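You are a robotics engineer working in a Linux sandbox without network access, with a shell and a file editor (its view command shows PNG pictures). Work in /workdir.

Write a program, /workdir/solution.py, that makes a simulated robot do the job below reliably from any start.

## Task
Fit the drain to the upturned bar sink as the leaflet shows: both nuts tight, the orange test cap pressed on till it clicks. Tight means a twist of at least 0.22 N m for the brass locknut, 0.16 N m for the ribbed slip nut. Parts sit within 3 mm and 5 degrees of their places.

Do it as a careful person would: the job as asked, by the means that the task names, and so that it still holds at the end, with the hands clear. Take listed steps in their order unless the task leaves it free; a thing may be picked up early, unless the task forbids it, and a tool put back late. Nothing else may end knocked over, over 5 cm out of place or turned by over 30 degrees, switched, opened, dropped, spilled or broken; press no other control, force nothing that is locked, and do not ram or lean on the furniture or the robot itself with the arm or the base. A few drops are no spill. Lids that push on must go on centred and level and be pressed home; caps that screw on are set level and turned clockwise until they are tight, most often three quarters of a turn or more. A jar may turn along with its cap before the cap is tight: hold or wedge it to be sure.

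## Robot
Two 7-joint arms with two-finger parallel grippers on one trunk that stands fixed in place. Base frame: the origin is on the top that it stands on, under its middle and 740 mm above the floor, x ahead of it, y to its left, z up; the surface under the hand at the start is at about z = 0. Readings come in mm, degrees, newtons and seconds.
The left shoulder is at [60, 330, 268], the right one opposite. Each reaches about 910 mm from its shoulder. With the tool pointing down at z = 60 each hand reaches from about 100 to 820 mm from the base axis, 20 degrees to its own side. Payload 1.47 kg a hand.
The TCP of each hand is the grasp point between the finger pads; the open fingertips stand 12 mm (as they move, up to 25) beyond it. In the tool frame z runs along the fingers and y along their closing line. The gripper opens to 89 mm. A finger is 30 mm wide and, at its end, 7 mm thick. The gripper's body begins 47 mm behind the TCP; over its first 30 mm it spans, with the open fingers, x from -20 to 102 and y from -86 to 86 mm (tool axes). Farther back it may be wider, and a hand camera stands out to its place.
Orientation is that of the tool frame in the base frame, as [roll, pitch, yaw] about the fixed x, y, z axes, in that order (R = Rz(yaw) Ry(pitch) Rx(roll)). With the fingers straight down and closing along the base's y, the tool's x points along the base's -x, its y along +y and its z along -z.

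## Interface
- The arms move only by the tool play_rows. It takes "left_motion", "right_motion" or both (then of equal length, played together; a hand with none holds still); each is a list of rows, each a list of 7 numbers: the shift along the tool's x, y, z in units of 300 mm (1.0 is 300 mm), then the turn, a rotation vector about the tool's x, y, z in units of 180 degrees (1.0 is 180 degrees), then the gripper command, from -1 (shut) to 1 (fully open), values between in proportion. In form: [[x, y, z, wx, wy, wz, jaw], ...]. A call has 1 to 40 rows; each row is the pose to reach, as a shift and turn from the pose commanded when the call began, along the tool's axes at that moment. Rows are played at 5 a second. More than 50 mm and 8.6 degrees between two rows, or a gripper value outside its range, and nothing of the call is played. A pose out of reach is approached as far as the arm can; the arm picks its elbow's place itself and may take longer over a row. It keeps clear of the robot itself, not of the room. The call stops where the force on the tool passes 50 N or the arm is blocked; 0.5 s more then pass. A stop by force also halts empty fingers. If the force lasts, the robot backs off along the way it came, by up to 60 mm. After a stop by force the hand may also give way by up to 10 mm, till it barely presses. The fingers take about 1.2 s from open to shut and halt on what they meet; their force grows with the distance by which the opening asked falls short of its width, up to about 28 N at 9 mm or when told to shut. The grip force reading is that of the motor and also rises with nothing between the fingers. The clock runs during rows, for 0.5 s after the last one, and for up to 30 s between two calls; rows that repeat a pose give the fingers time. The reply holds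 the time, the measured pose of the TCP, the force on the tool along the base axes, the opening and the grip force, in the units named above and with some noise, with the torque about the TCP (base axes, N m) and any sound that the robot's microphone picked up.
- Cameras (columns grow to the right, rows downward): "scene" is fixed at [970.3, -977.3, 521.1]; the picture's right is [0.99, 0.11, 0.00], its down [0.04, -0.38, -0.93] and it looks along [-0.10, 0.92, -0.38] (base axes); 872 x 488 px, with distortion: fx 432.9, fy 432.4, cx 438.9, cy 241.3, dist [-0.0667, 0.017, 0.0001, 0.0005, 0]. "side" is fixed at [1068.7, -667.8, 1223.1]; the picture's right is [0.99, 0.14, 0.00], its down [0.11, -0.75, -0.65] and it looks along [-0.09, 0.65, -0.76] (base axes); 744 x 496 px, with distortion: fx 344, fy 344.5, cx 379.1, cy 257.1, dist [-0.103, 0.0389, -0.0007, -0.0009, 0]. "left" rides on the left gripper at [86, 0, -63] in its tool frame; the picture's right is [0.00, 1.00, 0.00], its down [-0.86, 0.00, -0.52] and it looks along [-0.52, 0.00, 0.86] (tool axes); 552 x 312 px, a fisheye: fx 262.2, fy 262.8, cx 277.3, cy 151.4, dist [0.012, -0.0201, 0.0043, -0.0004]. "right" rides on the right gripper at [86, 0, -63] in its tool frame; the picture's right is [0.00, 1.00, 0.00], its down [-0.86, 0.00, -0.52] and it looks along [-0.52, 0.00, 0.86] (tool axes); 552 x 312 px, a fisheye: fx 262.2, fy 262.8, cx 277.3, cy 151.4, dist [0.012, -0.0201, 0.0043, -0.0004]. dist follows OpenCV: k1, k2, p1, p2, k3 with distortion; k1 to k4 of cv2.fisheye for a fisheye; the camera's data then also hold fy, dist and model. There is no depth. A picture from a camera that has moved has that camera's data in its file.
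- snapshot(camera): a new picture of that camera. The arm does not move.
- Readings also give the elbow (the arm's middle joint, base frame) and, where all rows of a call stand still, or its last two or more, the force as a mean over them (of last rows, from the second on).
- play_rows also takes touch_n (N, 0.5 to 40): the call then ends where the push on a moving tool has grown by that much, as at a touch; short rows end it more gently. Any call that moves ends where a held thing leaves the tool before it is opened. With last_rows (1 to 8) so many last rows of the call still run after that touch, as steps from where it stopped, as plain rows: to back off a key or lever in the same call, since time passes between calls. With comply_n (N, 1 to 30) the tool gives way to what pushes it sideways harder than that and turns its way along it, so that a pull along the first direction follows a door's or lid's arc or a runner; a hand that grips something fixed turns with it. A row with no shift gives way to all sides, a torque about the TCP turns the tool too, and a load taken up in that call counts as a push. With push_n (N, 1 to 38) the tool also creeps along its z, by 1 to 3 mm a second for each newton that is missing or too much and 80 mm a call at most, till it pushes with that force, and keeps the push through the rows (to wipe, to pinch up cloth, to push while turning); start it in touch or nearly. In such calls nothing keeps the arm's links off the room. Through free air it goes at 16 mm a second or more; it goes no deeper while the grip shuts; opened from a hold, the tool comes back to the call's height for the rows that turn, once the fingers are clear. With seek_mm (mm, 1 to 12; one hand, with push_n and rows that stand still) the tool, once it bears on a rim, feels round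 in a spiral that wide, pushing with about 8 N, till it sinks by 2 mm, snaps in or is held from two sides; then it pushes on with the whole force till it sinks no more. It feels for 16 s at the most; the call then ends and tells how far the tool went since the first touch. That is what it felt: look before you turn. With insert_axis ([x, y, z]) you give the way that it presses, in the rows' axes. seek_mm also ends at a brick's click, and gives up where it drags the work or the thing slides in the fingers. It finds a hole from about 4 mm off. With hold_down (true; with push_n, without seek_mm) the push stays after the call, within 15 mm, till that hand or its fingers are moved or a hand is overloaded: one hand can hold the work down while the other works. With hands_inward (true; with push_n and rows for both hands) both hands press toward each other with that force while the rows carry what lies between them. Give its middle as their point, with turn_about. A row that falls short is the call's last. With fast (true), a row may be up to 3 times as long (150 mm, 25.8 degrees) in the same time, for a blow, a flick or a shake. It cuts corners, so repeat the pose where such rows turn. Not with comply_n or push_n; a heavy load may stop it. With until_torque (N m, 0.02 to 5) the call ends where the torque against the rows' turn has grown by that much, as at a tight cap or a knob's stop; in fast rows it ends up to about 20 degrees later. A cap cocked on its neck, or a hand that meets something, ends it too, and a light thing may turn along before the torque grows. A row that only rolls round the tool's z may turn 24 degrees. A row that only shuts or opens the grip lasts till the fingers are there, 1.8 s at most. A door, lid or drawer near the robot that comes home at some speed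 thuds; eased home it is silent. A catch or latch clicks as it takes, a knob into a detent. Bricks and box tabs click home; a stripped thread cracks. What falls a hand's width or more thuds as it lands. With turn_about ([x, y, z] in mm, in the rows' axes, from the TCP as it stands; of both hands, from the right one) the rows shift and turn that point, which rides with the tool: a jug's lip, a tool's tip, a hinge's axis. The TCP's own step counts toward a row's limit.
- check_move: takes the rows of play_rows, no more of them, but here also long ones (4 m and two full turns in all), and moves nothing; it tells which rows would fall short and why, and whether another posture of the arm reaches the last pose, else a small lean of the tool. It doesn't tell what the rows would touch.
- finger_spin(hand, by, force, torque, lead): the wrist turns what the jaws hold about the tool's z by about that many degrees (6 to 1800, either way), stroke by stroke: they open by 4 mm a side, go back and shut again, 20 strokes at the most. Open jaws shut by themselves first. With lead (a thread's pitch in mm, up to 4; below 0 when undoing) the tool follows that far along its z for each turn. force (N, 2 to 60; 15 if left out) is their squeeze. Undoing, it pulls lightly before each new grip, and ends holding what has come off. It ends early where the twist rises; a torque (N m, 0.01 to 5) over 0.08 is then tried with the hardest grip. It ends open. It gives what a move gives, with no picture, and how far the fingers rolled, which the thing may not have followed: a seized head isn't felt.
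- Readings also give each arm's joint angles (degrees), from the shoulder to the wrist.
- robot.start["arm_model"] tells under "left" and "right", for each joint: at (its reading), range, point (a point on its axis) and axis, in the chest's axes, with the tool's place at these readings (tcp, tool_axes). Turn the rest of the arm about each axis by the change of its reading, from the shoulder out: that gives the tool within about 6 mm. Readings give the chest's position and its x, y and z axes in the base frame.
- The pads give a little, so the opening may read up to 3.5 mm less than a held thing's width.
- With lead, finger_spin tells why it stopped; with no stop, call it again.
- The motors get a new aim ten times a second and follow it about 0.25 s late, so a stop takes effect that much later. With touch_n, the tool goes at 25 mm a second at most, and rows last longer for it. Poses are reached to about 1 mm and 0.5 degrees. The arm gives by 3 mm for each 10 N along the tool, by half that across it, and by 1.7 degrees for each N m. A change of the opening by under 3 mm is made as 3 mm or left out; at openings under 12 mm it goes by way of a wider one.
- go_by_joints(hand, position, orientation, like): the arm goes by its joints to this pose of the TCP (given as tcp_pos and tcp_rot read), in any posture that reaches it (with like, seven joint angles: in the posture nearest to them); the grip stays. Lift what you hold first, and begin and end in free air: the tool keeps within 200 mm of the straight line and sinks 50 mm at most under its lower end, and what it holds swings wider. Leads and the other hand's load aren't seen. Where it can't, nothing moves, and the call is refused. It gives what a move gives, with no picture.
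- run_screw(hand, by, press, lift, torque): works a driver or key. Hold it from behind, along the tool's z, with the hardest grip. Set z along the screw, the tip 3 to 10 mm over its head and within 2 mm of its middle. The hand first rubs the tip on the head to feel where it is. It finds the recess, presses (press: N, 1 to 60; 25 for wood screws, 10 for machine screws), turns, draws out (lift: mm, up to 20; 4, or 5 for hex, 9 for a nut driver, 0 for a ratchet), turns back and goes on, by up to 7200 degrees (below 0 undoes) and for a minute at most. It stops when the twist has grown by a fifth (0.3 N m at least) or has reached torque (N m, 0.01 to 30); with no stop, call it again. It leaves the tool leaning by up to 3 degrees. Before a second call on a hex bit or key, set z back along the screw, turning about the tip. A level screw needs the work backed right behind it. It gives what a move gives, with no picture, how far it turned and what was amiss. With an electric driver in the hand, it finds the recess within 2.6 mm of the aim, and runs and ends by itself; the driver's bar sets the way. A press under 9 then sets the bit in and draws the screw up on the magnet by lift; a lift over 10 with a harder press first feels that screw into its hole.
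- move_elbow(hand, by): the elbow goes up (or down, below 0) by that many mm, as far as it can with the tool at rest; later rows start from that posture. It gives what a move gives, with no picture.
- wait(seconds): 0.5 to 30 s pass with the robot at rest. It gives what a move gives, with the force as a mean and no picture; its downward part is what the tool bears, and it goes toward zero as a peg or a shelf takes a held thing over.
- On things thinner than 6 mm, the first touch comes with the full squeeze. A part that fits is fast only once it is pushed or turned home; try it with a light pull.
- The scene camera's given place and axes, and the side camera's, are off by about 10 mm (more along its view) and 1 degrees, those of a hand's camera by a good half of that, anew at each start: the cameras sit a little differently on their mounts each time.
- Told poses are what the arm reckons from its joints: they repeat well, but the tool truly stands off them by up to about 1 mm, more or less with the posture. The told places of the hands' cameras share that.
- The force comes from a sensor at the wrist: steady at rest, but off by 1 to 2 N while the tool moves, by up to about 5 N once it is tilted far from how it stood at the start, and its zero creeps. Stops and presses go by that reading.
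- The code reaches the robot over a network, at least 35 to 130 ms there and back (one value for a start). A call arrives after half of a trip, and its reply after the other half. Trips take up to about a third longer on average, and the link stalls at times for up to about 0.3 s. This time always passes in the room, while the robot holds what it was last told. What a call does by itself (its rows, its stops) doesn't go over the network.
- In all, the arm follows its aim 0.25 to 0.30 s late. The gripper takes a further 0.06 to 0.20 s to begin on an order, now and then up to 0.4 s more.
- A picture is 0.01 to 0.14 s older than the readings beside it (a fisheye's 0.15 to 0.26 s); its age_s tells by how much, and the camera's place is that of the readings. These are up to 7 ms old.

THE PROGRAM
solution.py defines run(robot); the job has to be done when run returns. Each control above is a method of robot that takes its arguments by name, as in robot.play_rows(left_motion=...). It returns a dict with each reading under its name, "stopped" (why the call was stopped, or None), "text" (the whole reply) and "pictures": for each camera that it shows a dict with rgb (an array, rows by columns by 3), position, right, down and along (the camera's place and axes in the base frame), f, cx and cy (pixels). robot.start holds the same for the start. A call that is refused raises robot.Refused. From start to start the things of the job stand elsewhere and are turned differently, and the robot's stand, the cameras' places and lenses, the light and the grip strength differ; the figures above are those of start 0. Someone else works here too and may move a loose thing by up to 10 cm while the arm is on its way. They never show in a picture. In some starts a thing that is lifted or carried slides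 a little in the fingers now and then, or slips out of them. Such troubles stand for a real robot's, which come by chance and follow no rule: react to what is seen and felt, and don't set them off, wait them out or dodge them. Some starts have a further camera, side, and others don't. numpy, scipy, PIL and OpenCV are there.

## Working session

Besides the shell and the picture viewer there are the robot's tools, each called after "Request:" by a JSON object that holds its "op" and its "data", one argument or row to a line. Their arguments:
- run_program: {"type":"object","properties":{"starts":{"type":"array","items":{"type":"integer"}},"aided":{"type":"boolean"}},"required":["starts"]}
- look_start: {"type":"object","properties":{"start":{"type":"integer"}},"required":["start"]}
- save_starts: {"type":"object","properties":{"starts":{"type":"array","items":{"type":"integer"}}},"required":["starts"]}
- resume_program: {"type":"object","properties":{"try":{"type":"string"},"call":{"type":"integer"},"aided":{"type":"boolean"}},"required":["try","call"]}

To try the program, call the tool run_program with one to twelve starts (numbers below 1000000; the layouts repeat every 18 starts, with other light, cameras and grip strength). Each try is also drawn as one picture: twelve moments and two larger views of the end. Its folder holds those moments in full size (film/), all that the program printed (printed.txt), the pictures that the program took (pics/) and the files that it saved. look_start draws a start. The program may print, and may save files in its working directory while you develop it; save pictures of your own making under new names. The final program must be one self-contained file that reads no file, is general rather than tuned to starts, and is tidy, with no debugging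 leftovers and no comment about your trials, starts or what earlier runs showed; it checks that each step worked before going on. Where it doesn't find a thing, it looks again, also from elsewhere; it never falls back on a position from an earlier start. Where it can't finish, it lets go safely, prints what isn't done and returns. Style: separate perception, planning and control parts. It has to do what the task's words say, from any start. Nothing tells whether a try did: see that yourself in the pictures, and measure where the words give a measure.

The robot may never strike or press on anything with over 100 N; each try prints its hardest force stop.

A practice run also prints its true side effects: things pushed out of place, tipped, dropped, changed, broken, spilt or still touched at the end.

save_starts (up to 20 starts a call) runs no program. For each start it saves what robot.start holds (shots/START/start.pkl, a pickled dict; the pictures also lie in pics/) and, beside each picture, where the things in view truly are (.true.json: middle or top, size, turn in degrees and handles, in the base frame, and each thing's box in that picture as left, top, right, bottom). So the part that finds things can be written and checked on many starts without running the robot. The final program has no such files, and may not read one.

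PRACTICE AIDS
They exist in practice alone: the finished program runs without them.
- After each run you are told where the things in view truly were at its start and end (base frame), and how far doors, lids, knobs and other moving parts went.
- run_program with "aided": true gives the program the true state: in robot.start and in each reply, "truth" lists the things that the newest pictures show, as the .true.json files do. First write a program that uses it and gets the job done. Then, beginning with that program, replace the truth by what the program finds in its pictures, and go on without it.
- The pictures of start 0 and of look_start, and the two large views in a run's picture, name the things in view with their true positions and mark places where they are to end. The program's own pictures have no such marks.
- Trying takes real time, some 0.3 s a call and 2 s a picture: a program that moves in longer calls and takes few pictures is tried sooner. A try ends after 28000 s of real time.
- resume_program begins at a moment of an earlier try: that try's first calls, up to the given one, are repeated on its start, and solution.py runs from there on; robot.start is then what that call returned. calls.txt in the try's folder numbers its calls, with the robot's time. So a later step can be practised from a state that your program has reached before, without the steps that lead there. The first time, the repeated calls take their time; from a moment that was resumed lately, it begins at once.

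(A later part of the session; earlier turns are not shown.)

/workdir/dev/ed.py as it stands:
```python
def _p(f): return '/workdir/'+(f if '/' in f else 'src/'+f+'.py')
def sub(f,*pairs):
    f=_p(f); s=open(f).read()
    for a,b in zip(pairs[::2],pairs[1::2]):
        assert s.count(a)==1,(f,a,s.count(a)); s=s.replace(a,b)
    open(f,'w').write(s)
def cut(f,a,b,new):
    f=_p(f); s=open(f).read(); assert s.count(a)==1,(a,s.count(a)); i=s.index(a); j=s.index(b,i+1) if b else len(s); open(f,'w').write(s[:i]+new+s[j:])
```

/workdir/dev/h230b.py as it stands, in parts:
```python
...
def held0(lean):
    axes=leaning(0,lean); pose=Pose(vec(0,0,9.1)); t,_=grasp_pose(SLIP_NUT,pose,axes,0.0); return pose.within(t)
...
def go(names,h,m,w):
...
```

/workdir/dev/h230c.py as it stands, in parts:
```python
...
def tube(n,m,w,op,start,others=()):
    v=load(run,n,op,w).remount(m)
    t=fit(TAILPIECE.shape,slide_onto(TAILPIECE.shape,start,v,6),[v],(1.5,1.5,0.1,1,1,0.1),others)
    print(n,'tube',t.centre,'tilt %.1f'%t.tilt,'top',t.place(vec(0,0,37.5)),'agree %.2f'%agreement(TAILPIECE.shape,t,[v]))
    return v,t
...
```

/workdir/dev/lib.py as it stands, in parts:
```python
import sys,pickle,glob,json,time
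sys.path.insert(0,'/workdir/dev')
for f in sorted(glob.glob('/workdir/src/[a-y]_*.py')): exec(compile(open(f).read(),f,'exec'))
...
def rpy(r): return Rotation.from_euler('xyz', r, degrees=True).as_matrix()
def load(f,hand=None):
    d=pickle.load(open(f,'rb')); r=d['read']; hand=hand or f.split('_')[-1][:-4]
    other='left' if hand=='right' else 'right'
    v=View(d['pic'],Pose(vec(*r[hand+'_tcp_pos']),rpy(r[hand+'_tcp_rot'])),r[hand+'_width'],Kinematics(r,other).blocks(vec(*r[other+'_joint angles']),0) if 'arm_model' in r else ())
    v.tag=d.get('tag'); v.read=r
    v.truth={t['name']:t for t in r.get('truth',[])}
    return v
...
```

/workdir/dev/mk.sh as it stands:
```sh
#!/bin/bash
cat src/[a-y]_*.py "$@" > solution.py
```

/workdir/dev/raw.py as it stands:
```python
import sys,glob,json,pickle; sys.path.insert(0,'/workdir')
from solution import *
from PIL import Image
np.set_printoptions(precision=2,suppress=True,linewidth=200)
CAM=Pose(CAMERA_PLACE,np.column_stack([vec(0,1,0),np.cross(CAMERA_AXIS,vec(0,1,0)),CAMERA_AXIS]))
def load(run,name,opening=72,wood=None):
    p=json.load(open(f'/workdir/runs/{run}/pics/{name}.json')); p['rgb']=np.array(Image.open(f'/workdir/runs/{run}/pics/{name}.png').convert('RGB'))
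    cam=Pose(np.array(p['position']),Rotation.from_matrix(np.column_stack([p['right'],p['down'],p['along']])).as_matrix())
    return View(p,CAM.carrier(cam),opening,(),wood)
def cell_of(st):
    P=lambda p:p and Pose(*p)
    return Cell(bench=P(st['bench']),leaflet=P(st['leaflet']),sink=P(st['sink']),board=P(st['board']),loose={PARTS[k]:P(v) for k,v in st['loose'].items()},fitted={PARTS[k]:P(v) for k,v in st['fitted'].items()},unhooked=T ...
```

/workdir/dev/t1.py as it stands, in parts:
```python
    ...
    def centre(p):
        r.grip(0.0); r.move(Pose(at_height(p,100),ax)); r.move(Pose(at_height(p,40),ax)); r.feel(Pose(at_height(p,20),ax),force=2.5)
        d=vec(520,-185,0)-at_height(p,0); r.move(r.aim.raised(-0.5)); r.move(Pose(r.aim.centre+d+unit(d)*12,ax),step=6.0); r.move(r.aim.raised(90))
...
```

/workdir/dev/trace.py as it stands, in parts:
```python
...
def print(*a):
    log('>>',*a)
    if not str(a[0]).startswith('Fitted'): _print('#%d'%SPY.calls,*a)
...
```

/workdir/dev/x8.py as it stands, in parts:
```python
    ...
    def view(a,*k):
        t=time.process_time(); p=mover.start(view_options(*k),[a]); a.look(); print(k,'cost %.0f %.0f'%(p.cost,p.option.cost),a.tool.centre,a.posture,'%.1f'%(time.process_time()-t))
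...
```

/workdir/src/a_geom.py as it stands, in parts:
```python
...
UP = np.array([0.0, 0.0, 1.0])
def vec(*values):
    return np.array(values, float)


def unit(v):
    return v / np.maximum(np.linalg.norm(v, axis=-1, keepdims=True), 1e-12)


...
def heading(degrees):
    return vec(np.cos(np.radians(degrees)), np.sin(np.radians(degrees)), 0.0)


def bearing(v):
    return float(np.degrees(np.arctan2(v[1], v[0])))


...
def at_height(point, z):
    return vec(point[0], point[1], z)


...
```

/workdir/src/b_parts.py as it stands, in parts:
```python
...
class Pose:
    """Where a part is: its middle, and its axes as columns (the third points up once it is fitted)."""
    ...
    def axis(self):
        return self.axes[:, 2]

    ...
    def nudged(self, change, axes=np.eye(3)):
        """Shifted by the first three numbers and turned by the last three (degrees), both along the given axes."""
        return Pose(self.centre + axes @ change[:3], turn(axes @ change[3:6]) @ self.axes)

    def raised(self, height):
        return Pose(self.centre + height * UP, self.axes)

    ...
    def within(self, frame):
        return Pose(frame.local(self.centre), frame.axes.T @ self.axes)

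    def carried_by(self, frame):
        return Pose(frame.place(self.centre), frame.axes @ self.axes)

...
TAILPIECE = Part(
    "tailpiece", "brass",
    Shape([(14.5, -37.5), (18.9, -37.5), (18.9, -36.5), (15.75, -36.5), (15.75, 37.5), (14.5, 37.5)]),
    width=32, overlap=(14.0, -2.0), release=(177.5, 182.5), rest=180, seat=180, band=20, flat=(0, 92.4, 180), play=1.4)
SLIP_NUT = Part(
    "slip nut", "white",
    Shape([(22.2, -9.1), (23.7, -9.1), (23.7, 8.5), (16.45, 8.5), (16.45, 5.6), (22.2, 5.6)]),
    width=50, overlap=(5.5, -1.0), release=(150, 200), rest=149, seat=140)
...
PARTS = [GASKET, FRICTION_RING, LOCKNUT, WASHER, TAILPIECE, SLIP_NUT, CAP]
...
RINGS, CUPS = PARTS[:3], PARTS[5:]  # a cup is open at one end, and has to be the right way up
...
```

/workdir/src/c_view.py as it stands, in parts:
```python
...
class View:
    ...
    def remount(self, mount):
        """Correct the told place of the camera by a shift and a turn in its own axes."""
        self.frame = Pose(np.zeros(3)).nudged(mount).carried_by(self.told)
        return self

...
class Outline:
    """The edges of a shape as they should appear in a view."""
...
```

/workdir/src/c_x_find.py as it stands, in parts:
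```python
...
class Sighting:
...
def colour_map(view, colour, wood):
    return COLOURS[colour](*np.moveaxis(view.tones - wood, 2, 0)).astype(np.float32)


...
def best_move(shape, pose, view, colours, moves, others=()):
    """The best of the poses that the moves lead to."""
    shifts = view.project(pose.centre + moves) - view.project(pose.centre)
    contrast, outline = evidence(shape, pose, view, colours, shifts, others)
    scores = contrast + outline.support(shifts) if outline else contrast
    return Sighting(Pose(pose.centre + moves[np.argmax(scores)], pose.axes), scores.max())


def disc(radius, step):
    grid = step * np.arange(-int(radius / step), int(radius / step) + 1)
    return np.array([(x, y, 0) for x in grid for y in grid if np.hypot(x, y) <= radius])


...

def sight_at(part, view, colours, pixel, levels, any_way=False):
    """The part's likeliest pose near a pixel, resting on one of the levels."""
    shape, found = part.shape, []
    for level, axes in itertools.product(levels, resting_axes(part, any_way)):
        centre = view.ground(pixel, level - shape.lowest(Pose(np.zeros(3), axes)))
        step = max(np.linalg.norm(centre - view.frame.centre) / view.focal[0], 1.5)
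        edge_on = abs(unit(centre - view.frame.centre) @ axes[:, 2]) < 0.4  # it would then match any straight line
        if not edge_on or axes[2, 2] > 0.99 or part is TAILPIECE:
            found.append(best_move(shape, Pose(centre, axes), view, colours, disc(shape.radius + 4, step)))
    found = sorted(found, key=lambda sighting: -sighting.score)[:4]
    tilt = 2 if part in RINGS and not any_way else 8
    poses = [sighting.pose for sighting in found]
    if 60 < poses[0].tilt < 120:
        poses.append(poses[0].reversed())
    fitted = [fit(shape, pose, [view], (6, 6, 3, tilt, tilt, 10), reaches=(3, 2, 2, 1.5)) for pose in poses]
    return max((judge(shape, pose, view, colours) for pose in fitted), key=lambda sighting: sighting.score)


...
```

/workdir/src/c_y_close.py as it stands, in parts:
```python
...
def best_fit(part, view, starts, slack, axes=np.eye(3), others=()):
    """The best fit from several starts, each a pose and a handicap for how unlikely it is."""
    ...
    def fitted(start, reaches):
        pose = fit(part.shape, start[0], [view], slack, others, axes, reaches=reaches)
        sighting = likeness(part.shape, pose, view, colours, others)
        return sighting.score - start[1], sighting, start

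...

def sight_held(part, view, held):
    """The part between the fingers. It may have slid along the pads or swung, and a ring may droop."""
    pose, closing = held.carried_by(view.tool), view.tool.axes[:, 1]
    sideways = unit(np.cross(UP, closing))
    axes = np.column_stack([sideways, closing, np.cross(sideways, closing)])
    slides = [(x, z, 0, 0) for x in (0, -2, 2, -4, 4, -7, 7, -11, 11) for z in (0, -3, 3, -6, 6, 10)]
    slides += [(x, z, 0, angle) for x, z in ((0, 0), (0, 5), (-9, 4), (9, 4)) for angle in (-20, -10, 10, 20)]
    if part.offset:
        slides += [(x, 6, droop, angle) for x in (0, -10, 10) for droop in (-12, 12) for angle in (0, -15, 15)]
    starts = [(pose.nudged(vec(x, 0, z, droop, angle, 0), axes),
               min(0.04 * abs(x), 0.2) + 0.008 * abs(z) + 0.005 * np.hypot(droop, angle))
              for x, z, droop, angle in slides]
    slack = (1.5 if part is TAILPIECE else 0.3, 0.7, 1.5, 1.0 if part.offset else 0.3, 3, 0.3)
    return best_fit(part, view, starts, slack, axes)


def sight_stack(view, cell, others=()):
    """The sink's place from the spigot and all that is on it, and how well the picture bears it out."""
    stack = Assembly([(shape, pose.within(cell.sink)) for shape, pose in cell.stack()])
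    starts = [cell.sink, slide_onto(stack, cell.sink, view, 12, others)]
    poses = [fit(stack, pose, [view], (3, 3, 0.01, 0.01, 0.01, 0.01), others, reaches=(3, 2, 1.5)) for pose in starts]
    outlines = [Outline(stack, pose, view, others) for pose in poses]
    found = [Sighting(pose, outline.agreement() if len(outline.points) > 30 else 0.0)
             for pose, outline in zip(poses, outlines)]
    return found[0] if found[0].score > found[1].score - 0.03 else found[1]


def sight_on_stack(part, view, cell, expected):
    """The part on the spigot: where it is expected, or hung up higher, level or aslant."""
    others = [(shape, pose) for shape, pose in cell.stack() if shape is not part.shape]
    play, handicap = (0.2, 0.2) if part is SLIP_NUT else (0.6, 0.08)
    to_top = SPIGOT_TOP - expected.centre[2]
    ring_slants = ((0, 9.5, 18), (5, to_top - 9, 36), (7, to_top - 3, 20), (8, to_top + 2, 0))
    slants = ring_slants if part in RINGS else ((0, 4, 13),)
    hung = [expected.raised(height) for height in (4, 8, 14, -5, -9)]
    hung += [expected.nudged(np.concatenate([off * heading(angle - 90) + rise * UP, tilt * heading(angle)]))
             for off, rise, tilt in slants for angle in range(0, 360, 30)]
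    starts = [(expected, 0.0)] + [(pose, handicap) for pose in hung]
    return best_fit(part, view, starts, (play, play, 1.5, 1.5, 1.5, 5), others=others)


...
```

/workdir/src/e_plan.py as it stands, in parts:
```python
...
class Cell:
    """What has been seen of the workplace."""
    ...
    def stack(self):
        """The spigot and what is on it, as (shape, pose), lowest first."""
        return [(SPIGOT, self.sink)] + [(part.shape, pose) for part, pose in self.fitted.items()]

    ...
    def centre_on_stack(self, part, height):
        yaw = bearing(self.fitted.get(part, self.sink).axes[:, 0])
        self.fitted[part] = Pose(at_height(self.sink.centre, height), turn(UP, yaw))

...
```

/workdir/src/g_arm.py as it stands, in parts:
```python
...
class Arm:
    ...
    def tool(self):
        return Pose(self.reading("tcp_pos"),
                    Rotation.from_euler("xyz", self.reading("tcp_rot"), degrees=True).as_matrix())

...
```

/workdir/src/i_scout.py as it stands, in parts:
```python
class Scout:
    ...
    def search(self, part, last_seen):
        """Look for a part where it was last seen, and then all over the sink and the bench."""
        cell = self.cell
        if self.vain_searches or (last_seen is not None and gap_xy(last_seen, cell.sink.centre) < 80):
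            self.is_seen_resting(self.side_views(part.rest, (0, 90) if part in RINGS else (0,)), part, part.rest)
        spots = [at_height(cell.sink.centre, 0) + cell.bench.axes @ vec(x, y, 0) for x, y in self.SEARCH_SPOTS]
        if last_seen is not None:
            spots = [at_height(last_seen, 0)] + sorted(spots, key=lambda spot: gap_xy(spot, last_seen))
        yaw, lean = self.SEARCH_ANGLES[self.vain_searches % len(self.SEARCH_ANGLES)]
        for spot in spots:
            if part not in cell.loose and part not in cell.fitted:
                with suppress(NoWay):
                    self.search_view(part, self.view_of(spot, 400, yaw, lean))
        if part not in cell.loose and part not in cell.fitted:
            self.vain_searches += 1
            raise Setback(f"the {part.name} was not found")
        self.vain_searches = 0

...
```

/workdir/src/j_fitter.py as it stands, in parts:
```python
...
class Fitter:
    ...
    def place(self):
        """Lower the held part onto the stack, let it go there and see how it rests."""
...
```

```bash
cd /workdir; python - <<'EOF'
import sys; sys.path.insert(0,'dev')
from ed import *
cut('c_y_close','def sight_held','def sight_stack','''def sight_held(part, view, held):
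    """The part between the fingers. It may have slid along the pads or swung, a ring may droop and a cup sit askew."""
    pose, closing = held.carried_by(view.tool), view.tool.axes[:, 1]
    sideways = unit(np.cross(UP, closing))
    axes = np.column_stack([sideways, closing, np.cross(sideways, closing)])
    slides = [(x, z, 0, 0) for x in (0, -2, 2, -4, 4, -7, 7, -11, 11) for z in (0, -3, 3, -6, 6, 10)]
    slides += [(x, z, 0, angle) for x, z in ((0, 0), (0, 5), (-9, 4), (9, 4)) for angle in (-20, -10, 10, 20)]
    if part.offset:
        slides += [(x, 6, droop, angle) for x in (0, -10, 10) for droop in (-12, 12) for angle in (0, -15, 15)]
    starts = [(pose.nudged(vec(x, 0, z, droop, angle, 0), axes),
               min(0.04 * abs(x), 0.2) + 0.008 * abs(z) + 0.005 * np.hypot(droop, angle))
              for x, z, droop, angle in slides]
    slack = (1.5 if part is TAILPIECE else 0.3, 0.7, 1.5, 1.0 if part.offset else 0.3, 3, 0.3)
    sighting = best_fit(part, view, starts, slack, axes)
    if part in CUPS and sighting.score < WELL_HELD:
        return max(sighting, sight_swung(part, view, pose), key=lambda found: found.score)
    return sighting


def sight_swung(part, view, pose):
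    """A cup that has swung far round or sits askew between the fingers. That is rare, so it counts for less."""
    starts = [(pose.nudged(vec(x, 0, z, skew, angle, 0), view.tool.axes), 0.0)
              for x, z in ((0, 0), (-6, 0), (6, 0), (0, -6)) for skew in (0, -12, 12) for angle in range(-60, 61, 15)]
    sighting = best_fit(part, view, starts, (2, 0.7, 2, 3, 5, 3), view.tool.axes)
    return Sighting(sighting.pose, sighting.score - 0.15)


''')
sub('c_y_close','def sight_held(','WELL_HELD = 1.3  # the score of a cup in the hand that leaves no doubt\n\n\ndef sight_held(')
EOF
dev/mk.sh; cd dev; python - <<'EOF'
from h230b import *
import time
t=time.time()
h=held0(24); a=go(['508_left','515_left','557_left','621_left'],h,ml,wl)
h=held0(0); b=go(['718_right','731_right','740_right','915_right'],h,mr,wr)
Image.fromarray(np.vstack([a,b])).resize((1440,728)).save('/workdir/pics/m.png'); print(time.time()-t)
EOF
```

```text
508_left tool tilt 156 [-0.36 -0.21 22.01] swing 22.9 side -0.0 score 1.44 world tilt 1.0
515_left tool tilt 157 [-0.27 -0.61 21.96] swing 23.1 side -0.0 score 1.50 world tilt 0.4
557_left tool tilt 157 [-0.16 -0.61 21.81] swing 22.4 side -0.0 score 1.45 world tilt 0.7
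621_left tool tilt 158 [ 0.1  -0.59 21.53] swing 21.3 side -0.0 score 1.45 world tilt 0.9
718_right tool tilt 91 [-6.95  0.56 17.15] swing -0.4 side -0.0 score 1.16 world tilt 89.8
731_right tool tilt 178 [-6.78  0.65 10.28] swing 2.1 side -0.0 score 1.15 world tilt 0.6
740_right tool tilt 180 [-5.53  0.17  3.56] swing 62.2 side -0.4 score 0.94 world tilt 62.6
915_right tool tilt 180 [-6.84  0.64  9.74] swing 1.2 side 0.0 score 1.16 world tilt 1.3
7.638406276702881
```

View /workdir/pics/m.png

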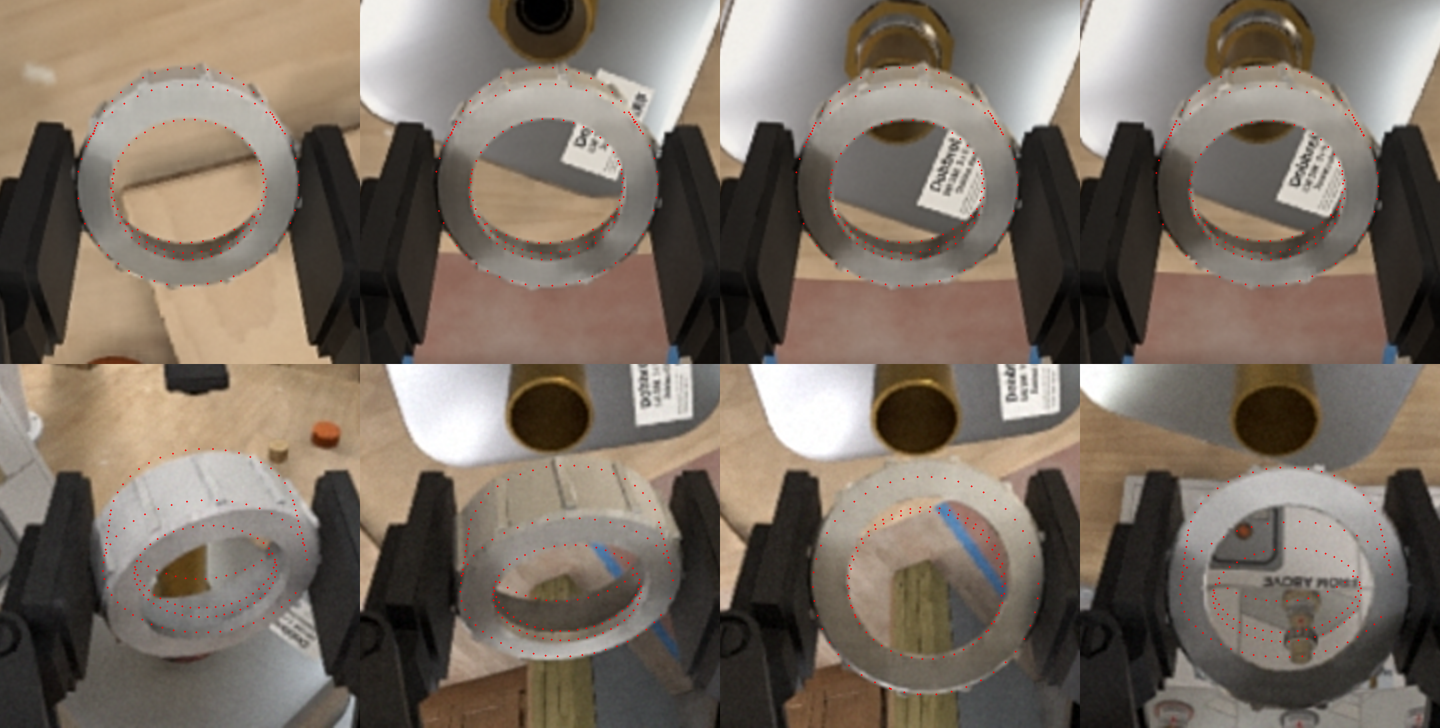

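```bash
cd /workdir; sed -n 42,72p src/c_x_find.py; for p in "slip nut" "test cap" "locknut" "tailpiece from"; do echo -n "$p: "; cat runs/0[6-8]*/log.txt | grep "sight_held $p" | sed 's/.* s=\([0-9.]*\).*/\1/' | python -c "
import sys,numpy as np
a=np.array([float(x) for x in sys.stdin]); print(len(a),np.percentile(a,[0,1,3,10,50,90]))"; done
```

```text
    weight = bench_mask * np.exp(-np.sum((change / vec(0.12, 0.1, 0.6)) ** 2, axis=2, dtype=np.float32))
    total = cv2.blur(np.dstack([change * weight[..., None], weight]).astype(np.float32), (71, 71))
    return view.wood + total[..., :3] / (total[..., 3:] + 0.03)


def evidence(shape, pose, view, colours, shifts, others=()):
    """For each shift in the picture: the colour contrast of the shape with its surroundings, and its outline."""
    outline = Outline(shape, pose, view, others)
    surface = pose.place(shape.surface(pose.local(view.frame.centre)))
    seen = unobstructed(surface, view, others)
    if np.sum(seen) < max(6, 0.3 * len(seen)) or np.sum(outline.outer) < 10:
        return np.zeros(len(shifts)), None
    margin = 1.5 + 1.5 * view.focal[0] / np.linalg.norm(pose.centre - view.frame.centre)
    beyond = (outline.pixels + margin * outline.normals)[outline.outer]
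    inside, outside = (sample(colours, pixels[:, None] + shifts).mean(axis=0)
                       for pixels in (view.project(surface[seen]), beyond))
    return inside - outside, outline


def judge(shape, pose, view, colours, others=()):
    contrast, outline = evidence(shape, pose, view, colours, np.zeros((1, 2)), others)
    return Sighting(pose, contrast[0] + outline.agreement() if outline else 0.0)


def best_move(shape, pose, view, colours, moves, others=()):
    """The best of the poses that the moves lead to."""
    shifts = view.project(pose.centre + moves) - view.project(pose.centre)
    contrast, outline = evidence(shape, pose, view, colours, shifts, others)
    scores = contrast + outline.support(shifts) if outline else contrast
    return Sighting(Pose(pose.centre + moves[np.argmax(scores)], pose.axes), scores.max())

slip nut: 144 [0.96   1.1144 1.3029 1.41   1.55   1.64  ]
test cap: 122 [1.01   1.02   1.0363 1.237  1.7    1.78  ]
locknut: 211 [0.66  1.482 1.55  1.61  1.73  1.8  ]
tailpiece from: 144 [1.25   1.3072 1.4029 1.443  1.58   1.66  ]
```

```bash
cd /workdir; python - <<'EOF'
import sys; sys.path.insert(0,'dev')
from ed import *
cut('c_y_close','def sight_swung','def sight_stack','''def sight_swung(part, view, pose):
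    """A cup that has swung far round or sits askew between the fingers. That is rare, so it counts for less."""
    axes, colours = view.tool.axes, colour_map(view, part.colour, view.wood)
    moves = np.outer(np.arange(-14, 15), axes[:, 0])
    rough = [best_move(part.shape, pose.nudged(vec(0, 0, z, skew, angle, 0), axes), view, colours, moves)
             for z in range(-12, 7, 3) for skew in (0, -12, 12) for angle in range(-60, 61, 12)]
    starts = [(sighting.pose, 0.0) for sighting in sorted(rough, key=lambda sighting: -sighting.score)[:25]]
    sighting = best_fit(part, view, starts, (2, 0.7, 2, 3, 5, 3), axes)
    return Sighting(sighting.pose, sighting.score - 0.15)


''')
EOF
dev/mk.sh; cd dev; python - <<'EOF'
from h230b import *
import time
t=time.time()
h=held0(0); b=go(['718_right','731_right','740_right','915_right'],h,mr,wr)
h=held0(0).raised(-6); a=go(['770_right','834_right','897_right','915_right'],h,mr,wr)
Image.fromarray(np.vstack([a,b])).resize((1440,728)).save('/workdir/pics/m.png'); print(time.time()-t)
EOF
```

```text
718_right tool tilt 91 [0.58 0.02 5.69] swing -1.6 side 15.3 score 1.38 world tilt 91.4
731_right tool tilt 178 [-0.5   0.19  5.16] swing 0.3 side 6.9 score 1.31 world tilt 7.2
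740_right tool tilt 180 [1.39 0.09 2.27] swing 38.7 side 5.0 score 1.16 world tilt 39.4
915_right tool tilt 180 [ 1.1   0.15 -2.39] swing 59.2 side -2.6 score 1.25 world tilt 59.4
770_right tool tilt 179 [-1.37  0.3   3.35] swing 56.5 side 0.1 score 1.11 world tilt 56.9
834_right tool tilt 180 [-1.35  0.26  3.35] swing 56.4 side 0.1 score 1.26 world tilt 56.8
897_right tool tilt 179 [-1.29  0.26  3.34] swing 56.2 side 0.1 score 1.24 world tilt 56.5
915_right tool tilt 180 [ 0.73  0.04 -1.82] swing 55.7 side 0.0 score 1.35 world tilt 55.8
10.174547910690308
```

View /workdir/pics/m.png

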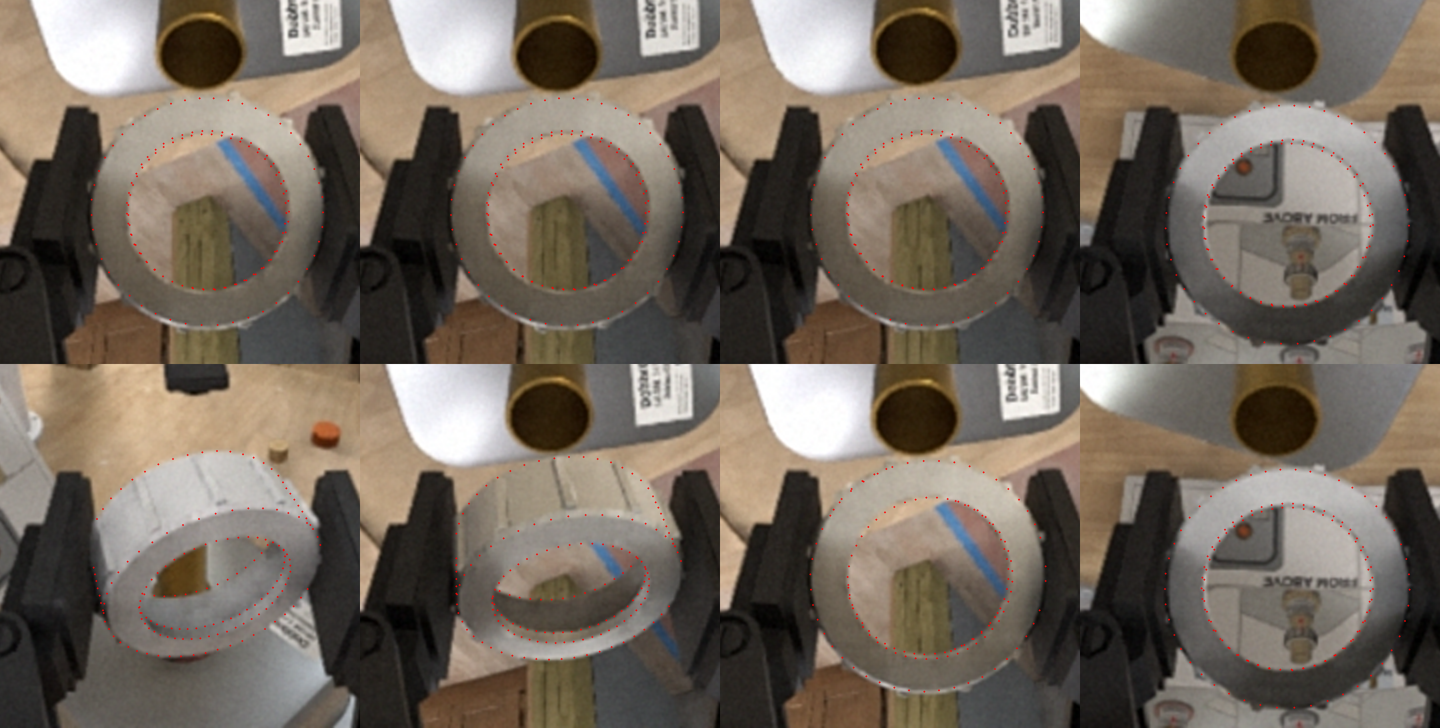

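```bash
cd /workdir; nproc; cat > dev/h8.py <<'EOF'
import sys,re; sys.path.insert(0,'/workdir/dev')
from lib import *
from multiprocessing import Pool
jobs=[]
for f in sorted(glob.glob('/workdir/runs/0[5-8]*/log.txt')):
    for l in open(f):
        m=re.match(r'#\d+ p(\d+) .* sight_held (slip nut|test cap) .* s=([\d.]+) ',l)
        if m and float(m[3])<1.36: jobs.append((f[:-8],int(m[1]),float(m[3]),l[l.find('|'):].strip()))
def one(j):
    fs=glob.glob(f'{j[0]}/p_{j[1]:03d}_*.pkl')
    if not fs: return None
    d=pickle.load(open(fs[0],'rb')); v=load(fs[0]).remount(d['mount'])
    p0=sorted(glob.glob(f'{j[0]}/p_00[1-9]_{fs[0].split("_")[-1]}'))
    if p0: v.wood=load(p0[min(2,len(p0)-1)]).wood
    k,h=d['state']['grasp']; part=PARTS[k]; h=Pose(*h)
    global WELL_HELD
    WELL_HELD=0; a=sight_held(part,v,h); b=sight_swung(part,v,h.carried_by(v.tool))
    sh=lambda s:'%.2f %s sw%.0f sd%.0f'%(s.score,s.pose.within(v.tool).centre.round(1),57*s.pose.within(v.tool).axis[0],57*s.pose.within(v.tool).axis[1])
    return '%s p%d %s: %s | %s %s'%(j[0][-12:],j[1],part.name[:4],sh(a),sh(b),('WINS '+j[3]) if b.score>a.score and a.score<1.3 else '')
with Pool(4) as P:
    R=[r for r in P.map(one,jobs) if r]
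print(len(R)); print('\n'.join(r for r in R if 'WINS' in r)); print('\n'.join([r for r in R if 'WINS' not in r][:12]))
EOF
OMP_NUM_THREADS=1 python dev/h8.py
```

```text
2multiprocessing.pool.RemoteTraceback: 
"""
Traceback (most recent call last):
  File "/workdir/dev/h8.py", line 12, in one
    d=pickle.load(open(fs[0],'rb')); v=load(fs[0]).remount(d['mount'])
                                       ~~~~^^^^^^^
  File "/workdir/dev/lib.py", line 10, in load
    v=View(d['pic'],Pose(vec(*r[hand+'_tcp_pos']),rpy(r[hand+'_tcp_rot'])),r[hand+'_width'],Kinematics(r,other).blocks(vec(*r[other+'_joint angles']),0) if 'arm_model' in r else ())
  File "/workdir/src/c_view.py", line 21, in __init__
    self.wood = self.wood_tone() if wood is None else wood
                ~~~~~~~~~~~~~~^^
  File "/workdir/src/c_view.py", line 82, in wood_tone
    tone = np.median(tones[tones[:, 1] > np.percentile(tones[:, 1], 65)], axis=0)
                                         ~~~~~~~~~~~~~^^^^^^^^^^^^^^^^^
IndexError: index -1 is out of bounds for axis 0 with size 0
"""

The above exception was the direct cause of the following exception:

Traceback (most recent call last):
  File "/workdir/dev/h8.py", line 21, in <module>
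    R=[r for r in P.map(one,jobs) if r]
                  ~~~~~^^^^^^^^^^
IndexError: index -1 is out of bounds for axis 0 with size 0
```

```bash
cd /workdir; python - <<'EOF'
import sys; sys.path.insert(0,'dev')
from ed import *
sub('dev/lib.py','def load(f,hand=None):','def load(f,hand=None,wood=None):',"if 'arm_model' in r else ())","if 'arm_model' in r else (),wood)")
sub('dev/h8.py',"v=load(fs[0]).remount","v=load(fs[0],wood=vec(0.2,0.3,5)).remount","Pool(4)","Pool(2)")
sub('c_y_close','''    return best_fit(part, view, starts, (play, play, 1.5, 1.5, 1.5, 5), others=others)
''','''    sighting = best_fit(part, view, starts, (play, play, 1.5, 1.5, 1.5, 5), others=others)
    if part is SLIP_NUT and TAILPIECE in cell.fitted:
        return max(sighting, sight_on_tube(view, cell.fitted[TAILPIECE], others), key=lambda found: found.score)
    return sighting


def sight_on_tube(view, tube, others):
    """The slip nut hung up on the tailpiece's top, level or aslant. That is rare, so it counts for less."""
    top, colours = Pose(tube.place(TAILPIECE.shape.high * UP)), colour_map(view, SLIP_NUT.colour, view.wood)
    poses = [top.nudged(np.concatenate([off * heading(angle - 90) - drop * UP, tilt * heading(angle)]))
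             for off, drop, tilt in ((3, 5.6, 0), (5, 5, 20), (8, 7, 38), (11, 9, 55)) for angle in range(0, 360, 20)]
    starts = [(best_move(SLIP_NUT.shape, pose, view, colours, disc(3, 1.0), others).pose, 0.0) for pose in poses]
    sighting = best_fit(SLIP_NUT, view, starts, (2, 2, 2, 5, 5, 5), others=others)
    return Sighting(sighting.pose, sighting.score - 0.15)
''')
EOF
dev/mk.sh; cat > dev/h230d.py <<'EOF'
from h230b import *
import time
sink=Pose(vec(480,109.5,140)); cell=Cell(sink=sink,fitted={p:Pose(vec(480,109.5,p.seat)) for p in PARTS[:6]})
ims=[]
for n,m,w,op in (('926_right',mr,wr,65),('936_left',ml,wl,75),('973_right',mr,wr,75),('980_left',ml,wl,75),('655_right',mr,wr,75),('908_left',ml,wl,75),('631_right',mr,wr,75),('489_left',ml,wl,47)):
    v=load(run,n,op,w).remount(m); t=time.time()
    cell.centre_on_stack(SLIP_NUT,149); s=sight_on_stack(SLIP_NUT,v,cell,cell.fitted[SLIP_NUT])
    print(n,s.pose.centre,'tilt %.0f az %.0f score %.2f'%(s.pose.tilt,bearing(s.pose.axis),s.score),'%.1fs'%(time.time()-t))
    im=cv2.resize(v.image,None,fx=2,fy=2,interpolation=cv2.INTER_CUBIC).clip(0,255).astype(np.uint8).copy()
    for p in Outline(SLIP_NUT.shape,s.pose,v).pixels: cv2.circle(im,tuple(int(x) for x in p*2+1),1,(255,0,0),-1)
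    ims.append(im[100:500,450:680])
Image.fromarray(np.hstack(ims)).save('/workdir/pics/m.png')
EOF
cd dev; python h230d.py; cd ..; OMP_NUM_THREADS=1 python dev/h8.py
```

```text
926_right [491.69 110.63 209.03] tilt 61 az 3 score 1.39 1.6s
936_left [493.26 109.35 208.26] tilt 53 az 10 score 1.40 1.6s
973_right [474.78  94.9  209.3 ] tilt 57 az -112 score 1.35 1.6s
980_left [491.04 109.42 207.41] tilt 55 az 9 score 1.50 1.6s
655_right [475.81  94.97 209.33] tilt 56 az -111 score 1.20 1.6s
908_left [466.58 106.5  209.07] tilt 54 az -168 score 0.81 1.6s
631_right [475.37  94.7  209.47] tilt 57 az -111 score 1.22 1.6s
489_left [468.07 101.98 208.99] tilt 56 az -146 score 0.92 1.6s
36

050_start116 p78 test: 1.09 [ 0.3 -0.1 18.6] sw-12 sd0 | 0.95 [ 0.1 -0.  18.7] sw-12 sd-0 
050_start119 p74 test: 1.16 [-0.3 -0.1 19.8] sw-1 sd0 | 1.06 [-0.8 -0.1 20.3] sw-0 sd0 
/053_start11 p127 test: 1.21 [-0.1  0.9 19.3] sw-0 sd0 | 1.06 [-0.1  0.9 19.3] sw-0 sd0 
s/053_start2 p186 test: 1.27 [ 0.2  0.3 18.3] sw-12 sd0 | 1.14 [ 0.7  0.2 17.8] sw-12 sd1 
s/053_start3 p93 slip: 1.32 [-0.  -0.1 21.4] sw-24 sd-0 | 1.19 [-1.3  0.  22.4] sw-23 sd0 
s/053_start3 p111 slip: 1.15 [-1.7  0.3 24.9] sw13 sd-0 | 1.12 [-0.5  0.1 25.3] sw24 sd-1 
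s/053_start6 p87 test: 1.16 [ 0.2 -0.5 19.1] sw-11 sd-0 | 1.05 [ 0.7 -0.5 18.6] sw-12 sd-0 
054_start130 p47 slip: 1.31 [-0.3 -0.4 22.7] sw28 sd0 | 1.32 [-1.3  0.6 22.9] sw34 sd-10 
s/056_start0 p1 test: 0.46 [14.7  0.1 24.9] sw43 sd-0 | 0.46 [14.7  0.1 24.9] sw43 sd-0 
s/056_start0 p1 test: 0.46 [14.7  0.1 24.9] sw43 sd-0 | 0.46 [14.7  0.1 24.9] sw43 sd-0 
s/059_start3 p9 slip: 1.33 [ 0.2  0.7 17.5] sw2 sd0 | 1.22 [ 1.2  0.8 17.4] sw0 sd1 
s/060_start3 p8 slip: 1.30 [-0.2  0.7 17.2] sw1 sd0 | 1.21 [ 0.4  0.8 16.8] sw1 sd2 
```

View /workdir/pics/m.png

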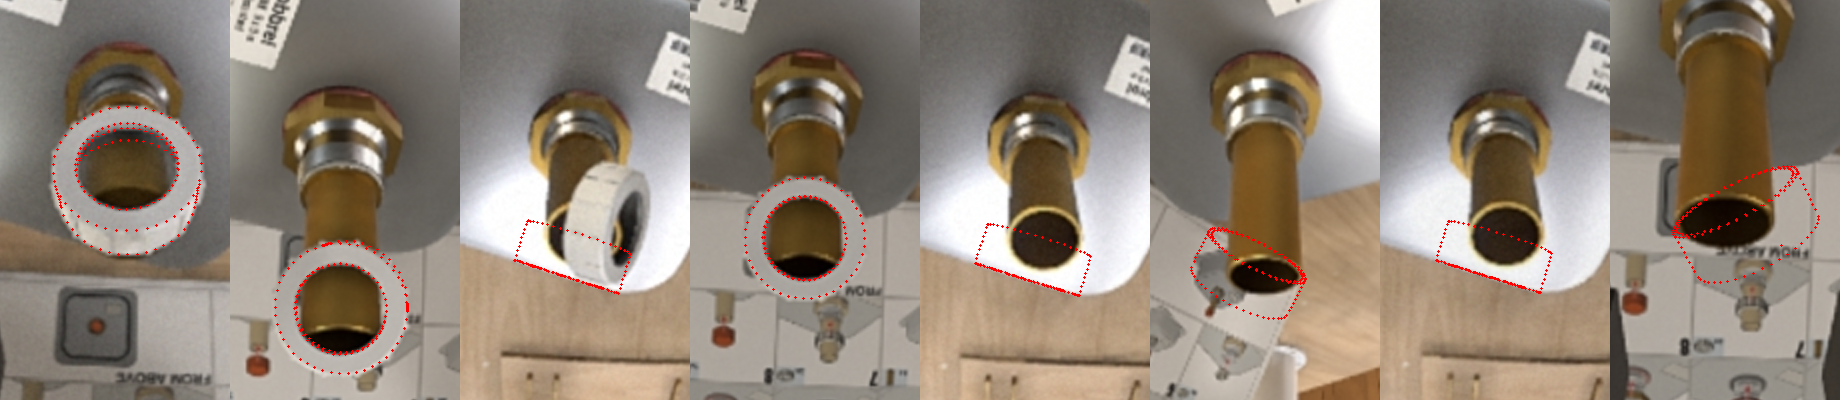

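```bash
cd /workdir; python - <<'EOF'
import sys; sys.path.insert(0,'dev')
from ed import *
sub('c_y_close','''    starts = [(best_move(SLIP_NUT.shape, pose, view, colours, disc(3, 1.0), others).pose, 0.0) for pose in poses]
''','''    starts = [(best_move(SLIP_NUT.shape, pose, view, colours, disc(3, 1.0), others).pose, 0.0)
              for pose in poses if not is_edge_on(pose, view)]
''','''    return Sighting(sighting.pose, sighting.score - 0.15)


def rest_on''','''    return Sighting(sighting.pose, sighting.score - 0.2)


def rest_on''')
sub('c_x_find','''        edge_on = abs(unit(centre - view.frame.centre) @ axes[:, 2]) < 0.4  # it would then match any straight line
        if not edge_on or axes''','''        if not is_edge_on(Pose(centre, axes), view) or axes''','def sight_at(','''def is_edge_on(pose, view):
    """Whether a round part shows so little of its ends that it would match any straight line."""
    return abs(unit(pose.centre - view.frame.centre) @ pose.axis) < 0.4


def sight_at(''')
sub('i_scout','(0, 90) if part in RINGS else (0,)','(0, 90) if part in (*RINGS, SLIP_NUT) else (0,)') if False else None
EOF
cat > dev/h9.py <<'EOF'
import sys,re; sys.path.insert(0,'/workdir/dev')
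from lib import *
from multiprocessing import Pool
jobs=[]
for f in sorted(glob.glob('/workdir/runs/0[6-8]*/log.txt')):
    for l in open(f):
        m=re.match(r'#\d+ p(\d+) \S+ sight_on_stack (tailpiece|slip nut) \[.* s=([\d.]+)',l)
        if m: jobs.append((f[:-8],int(m[1]),m[2],float(m[3])))
def one(j):
    fs=glob.glob(f'{j[0]}/p_{j[1]:03d}_*.pkl')
    if not fs: return None
    d=pickle.load(open(fs[0],'rb')); v=load(fs[0],wood=vec(0.2,0.3,5)).remount(d['mount'])
    p0=sorted(glob.glob(f'{j[0]}/p_00[1-9]_{fs[0].split("_")[-1]}'))
    if p0: v.wood=load(p0[min(2,len(p0)-1)]).wood
    s=Pose(*d['state']['sink']); cell=Cell(sink=s,fitted={p:Pose(at_height(s.centre,p.seat)) for p in PARTS[:5]})
    b=sight_on_tube(v,cell.fitted[TAILPIECE],cell.stack())
    return j[2],b.score,j[3],j[0][-12:],j[1],v.tag
with Pool(2) as P: R=[r for r in P.map(one,jobs) if r]
a=[r for r in R if r[0]=='tailpiece']; print(len(a),np.percentile([r[1] for r in a],[50,90,97,100])); print(*sorted(a,key=lambda r:-r[1])[:5],sep='\n')
a=[r for r in R if r[0]!='tailpiece']; print(len(a),np.percentile([r[1]-r[2] for r in a],[50,90,97,100])); print(*sorted(a,key=lambda r:r[2]-r[1])[:3],sep='\n')
EOF
dev/mk.sh; (cd dev; python h230d.py); time OMP_NUM_THREADS=1 python dev/h9.py
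```

```text
926_right [491.69 110.63 209.03] tilt 61 az 3 score 1.34 1.5s
936_left [493.26 109.35 208.26] tilt 53 az 10 score 1.35 1.3s
973_right [491.53 109.69 208.03] tilt 59 az 7 score 1.24 1.5s
980_left [491.04 109.42 207.41] tilt 55 az 9 score 1.45 1.3s
655_right [480.35 113.78 211.83] tilt 21 az 113 score 0.85 1.6s
908_left [479.99 109.51 148.92] tilt 0 az 122 score 0.74 1.3s
631_right [480.18 114.8  212.77] tilt 20 az 89 score 0.84 1.5s
489_left [487.6  110.2  210.52] tilt 38 az 10 score 0.77 1.3s
71 [0.6  0.84 0.94 1.05]
('tailpiece', 1.054640802358751, 1.58, '066_start149', 55, '<lambda>/fit/place')
('tailpiece', 1.0150742234895762, 1.45, '074_start183', 56, 'fit_up_to/fit/place')
('tailpiece', 0.9436922530675578, 1.5, '074_start185', 45, 'fit_up_to/fit/place')
('tailpiece', 0.9228167007813521, 1.42, '069_start166', 49, 'fit_up_to/fit/place')
('tailpiece', 0.8797203610226261, 1.51, '061_start132', 45, '<lambda>/fit/place')
139 [-0.71 -0.39 -0.24  0.82]
('slip nut', 1.2943223914731459, 0.47, '073_start176', 43, 'fit_up_to/fit/place')
('slip nut', 1.2252105073024475, 1.06, '066_start146', 50, '<lambda>/fit/place')
('slip nut', 0.7938503251168194, 0.73, '073_start171', 45, 'search/side_view/view_of')
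real	2m4.243s
user	4m0.830s
sys	0m2.052s
```

```bash
cd /workdir; grep -n "p4[2-6] " runs/073_start176/log.txt | cut -c1-170 | head -24; echo; grep -n "p\(49\|5[0-2]\) " runs/066_start146/log.txt | cut -c1-170 | head -14; python - <<'EOF'
import sys; sys.path.insert(0,'/workdir/dev')
from lib import *
ims=[]
for f in glob.glob('runs/073_start176/p_04[34]*')+glob.glob('runs/066_start146/p_05[01]*'):
    ims.append(pickle.load(open(f,'rb'))['pic']['rgb'][:,120:430]); print(f)
cv2.imwrite('pics/m.png',np.hstack(ims)[...,::-1])
EOF
```

```text
191:#392 p42 555s sight_held slip nut from [ 0.9 -0.5 21.4] ax22.1 to [ 1.1 -0.3 21.6] t157.4 y-18 s=1.41 ax21.9 | err [ 0.5  0.6 -0.2] t1 
192:#400 p42 571s feel False left [488.6 107.8 186.7] F[0.6 0.3 0.1] w49.9 short 0.6 
193:#400 p42 571s lower True 
194:#404 p43 575s sight_stack [479.1 108.  140. ] t0.0 y70 s=0.54| err [0.1 1.  0. ] t0 y158.0 
195:#404 p43 575s sight_on_stack slip nut [479.1 107.9 162.2] t0.5 y-163 s=0.47| err [ 0.1  0.9 13.2] t0 y77.0 
196:#411 p43 586s start left c3/0 q[-145  -36  155   60   19  105   14] [563.7 108.  269.7] t160.0 y0 
197:#414 p44 588s sight_stack [479.4 107.8 140. ] t0.0 y70 s=0.65| err [0.4 0.8 0. ] t0 y158.0 
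198:#414 p44 588s sight_on_stack slip nut [479.4 107.9 148.8] t0.3 y70 s=1.59| err [ 0.4  0.9 -0.2] t0 y77.0 
199:#415 p44 592s park True left 
200:#418 p44 598s start right c27/24 q[ 57  28 -43  83  56  90  68] [471.6 103.3 160.5] t142.0 y-150 
201:#421 p45 600s sight_stack [478.  106.3 140. ] t0.0 y70 s=0.63| err [-1.  -0.7  0. ] t0 y158.0 
202:#426 p45 609s feel False right [482.5  99.  160.6] F[-0.3 -0.5  2. ] w60.8 short 0.5 
203:#427 p45 610s grip right [483.4  98.8 161. ] F[2.2 0.2 3.4] w49.6 idle -0.03 
204:#428 p45 613s advance 60 turned 60 z148.6 tw 0.00 F[2.7 2.8 2.2] 
205:#432 p45 620s grip right [483.   98.8 162.7] F[2.7 0.5 2.2] w49.6 idle -0.07 
206:#433 p45 621s feel True right [481.9  98.2 162.6] F[-0.8 -1.6  2. ] w49.6 short 88.0 
207:#435 p45 623s pull False z148.6 
208:#436 p45 625s grip right [482.2  98.6 160.6] F[-3.3 -2.3  3.3] w49.3 idle -0.09 
209:#437 p45 628s advance 60 turned 120 z148.3 tw 0.07 F[-1.   1.4  1.9] 
210:#440 p45 633s grip right [483.   98.3 159.9] F[-0.2 -0.7  2.7] w49.3 idle -0.01 
211:#441 p45 636s advance 60 turned 180 z147.9 tw -0.04 F[-1.9 -1.   2.4] 
212:#444 p45 642s grip right [483.1  98.8 158.9] F[-0.5 -0.7  2.7] w49.3 idle -0.02 
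213:#445 p45 644s advance 60 turned 240 z147.6 tw -0.00 F[1.8 2.7 1.8] 
214:#448 p45 650s grip right [483.1  98.6 158.9] F[ 0.1 -0.6  2.4] w49.3 idle -0.01 

198:#432 p49 649s sight_held slip nut from [-0.   0.  21.9] ax24.8 to [ 0.3 -0.1 21.6] t155.8 y76 s=1.44 ax23.4 | err [ 0.6 -0.9  0.5] t2 
199:#432 p49 649s sight_stack [491.6 124.1 140. ] t0.0 y69 s=0.50| err [-0.4  0.1  0. ] t0 y-22.0 
200:#438 p49 664s feel False left [495.9 116.1 188. ] F[ 0.7 -0.1  0.6] w50.4 short 0.4 
201:#438 p49 664s lower True 
202:#442 p50 668s sight_stack [490.7 124.8 140. ] t0.0 y69 s=0.49| err [-1.3  0.8  0. ] t0 y-22.0 
203:#442 p50 668s sight_on_stack slip nut [490.6 124.8 151.7] t12.6 y45 s=1.06| err [-1.4  0.8  2.7] t0 y161.0 
204:#451 p50 680s start left c3/0 q[-147  -38  154   58   20  107   12] [575.3 124.8 269.7] t160.0 y0 
205:#454 p51 683s sight_stack [491.2 123.4 140. ] t0.0 y69 s=0.58| err [-0.8 -0.6  0. ] t0 y-22.0 
206:#454 p51 683s sight_on_stack slip nut [491.2 123.4 148.9] t0.3 y69 s=1.50| err [-0.8 -0.6 -0.1] t0 y161.0 
207:#455 p51 686s park True left 
208:#457 p51 689s start right c29/24 q[ 45  28 -26  78  50  86  73] [483.4 118.9 160.5] t142.0 y-150 
209:#460 p52 692s sight_stack [491.3 124.  140. ] t0.0 y69 s=0.61| err [-0.7 -0.   0. ] t0 y-22.0 
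210:#463 p52 700s feel False right [495.3 116.2 160.2] F[0.3 0.1 0.2] w60.8 short 0.6 
211:#464 p52 702s grip right [496.3 116.  160.6] F[0.  0.  0.5] w50.1 idle 0.00 
runs/073_start176/p_044_left.pkl
runs/073_start176/p_043_left.pkl
runs/066_start146/p_050_left.pkl
runs/066_start146/p_051_left.pkl
```

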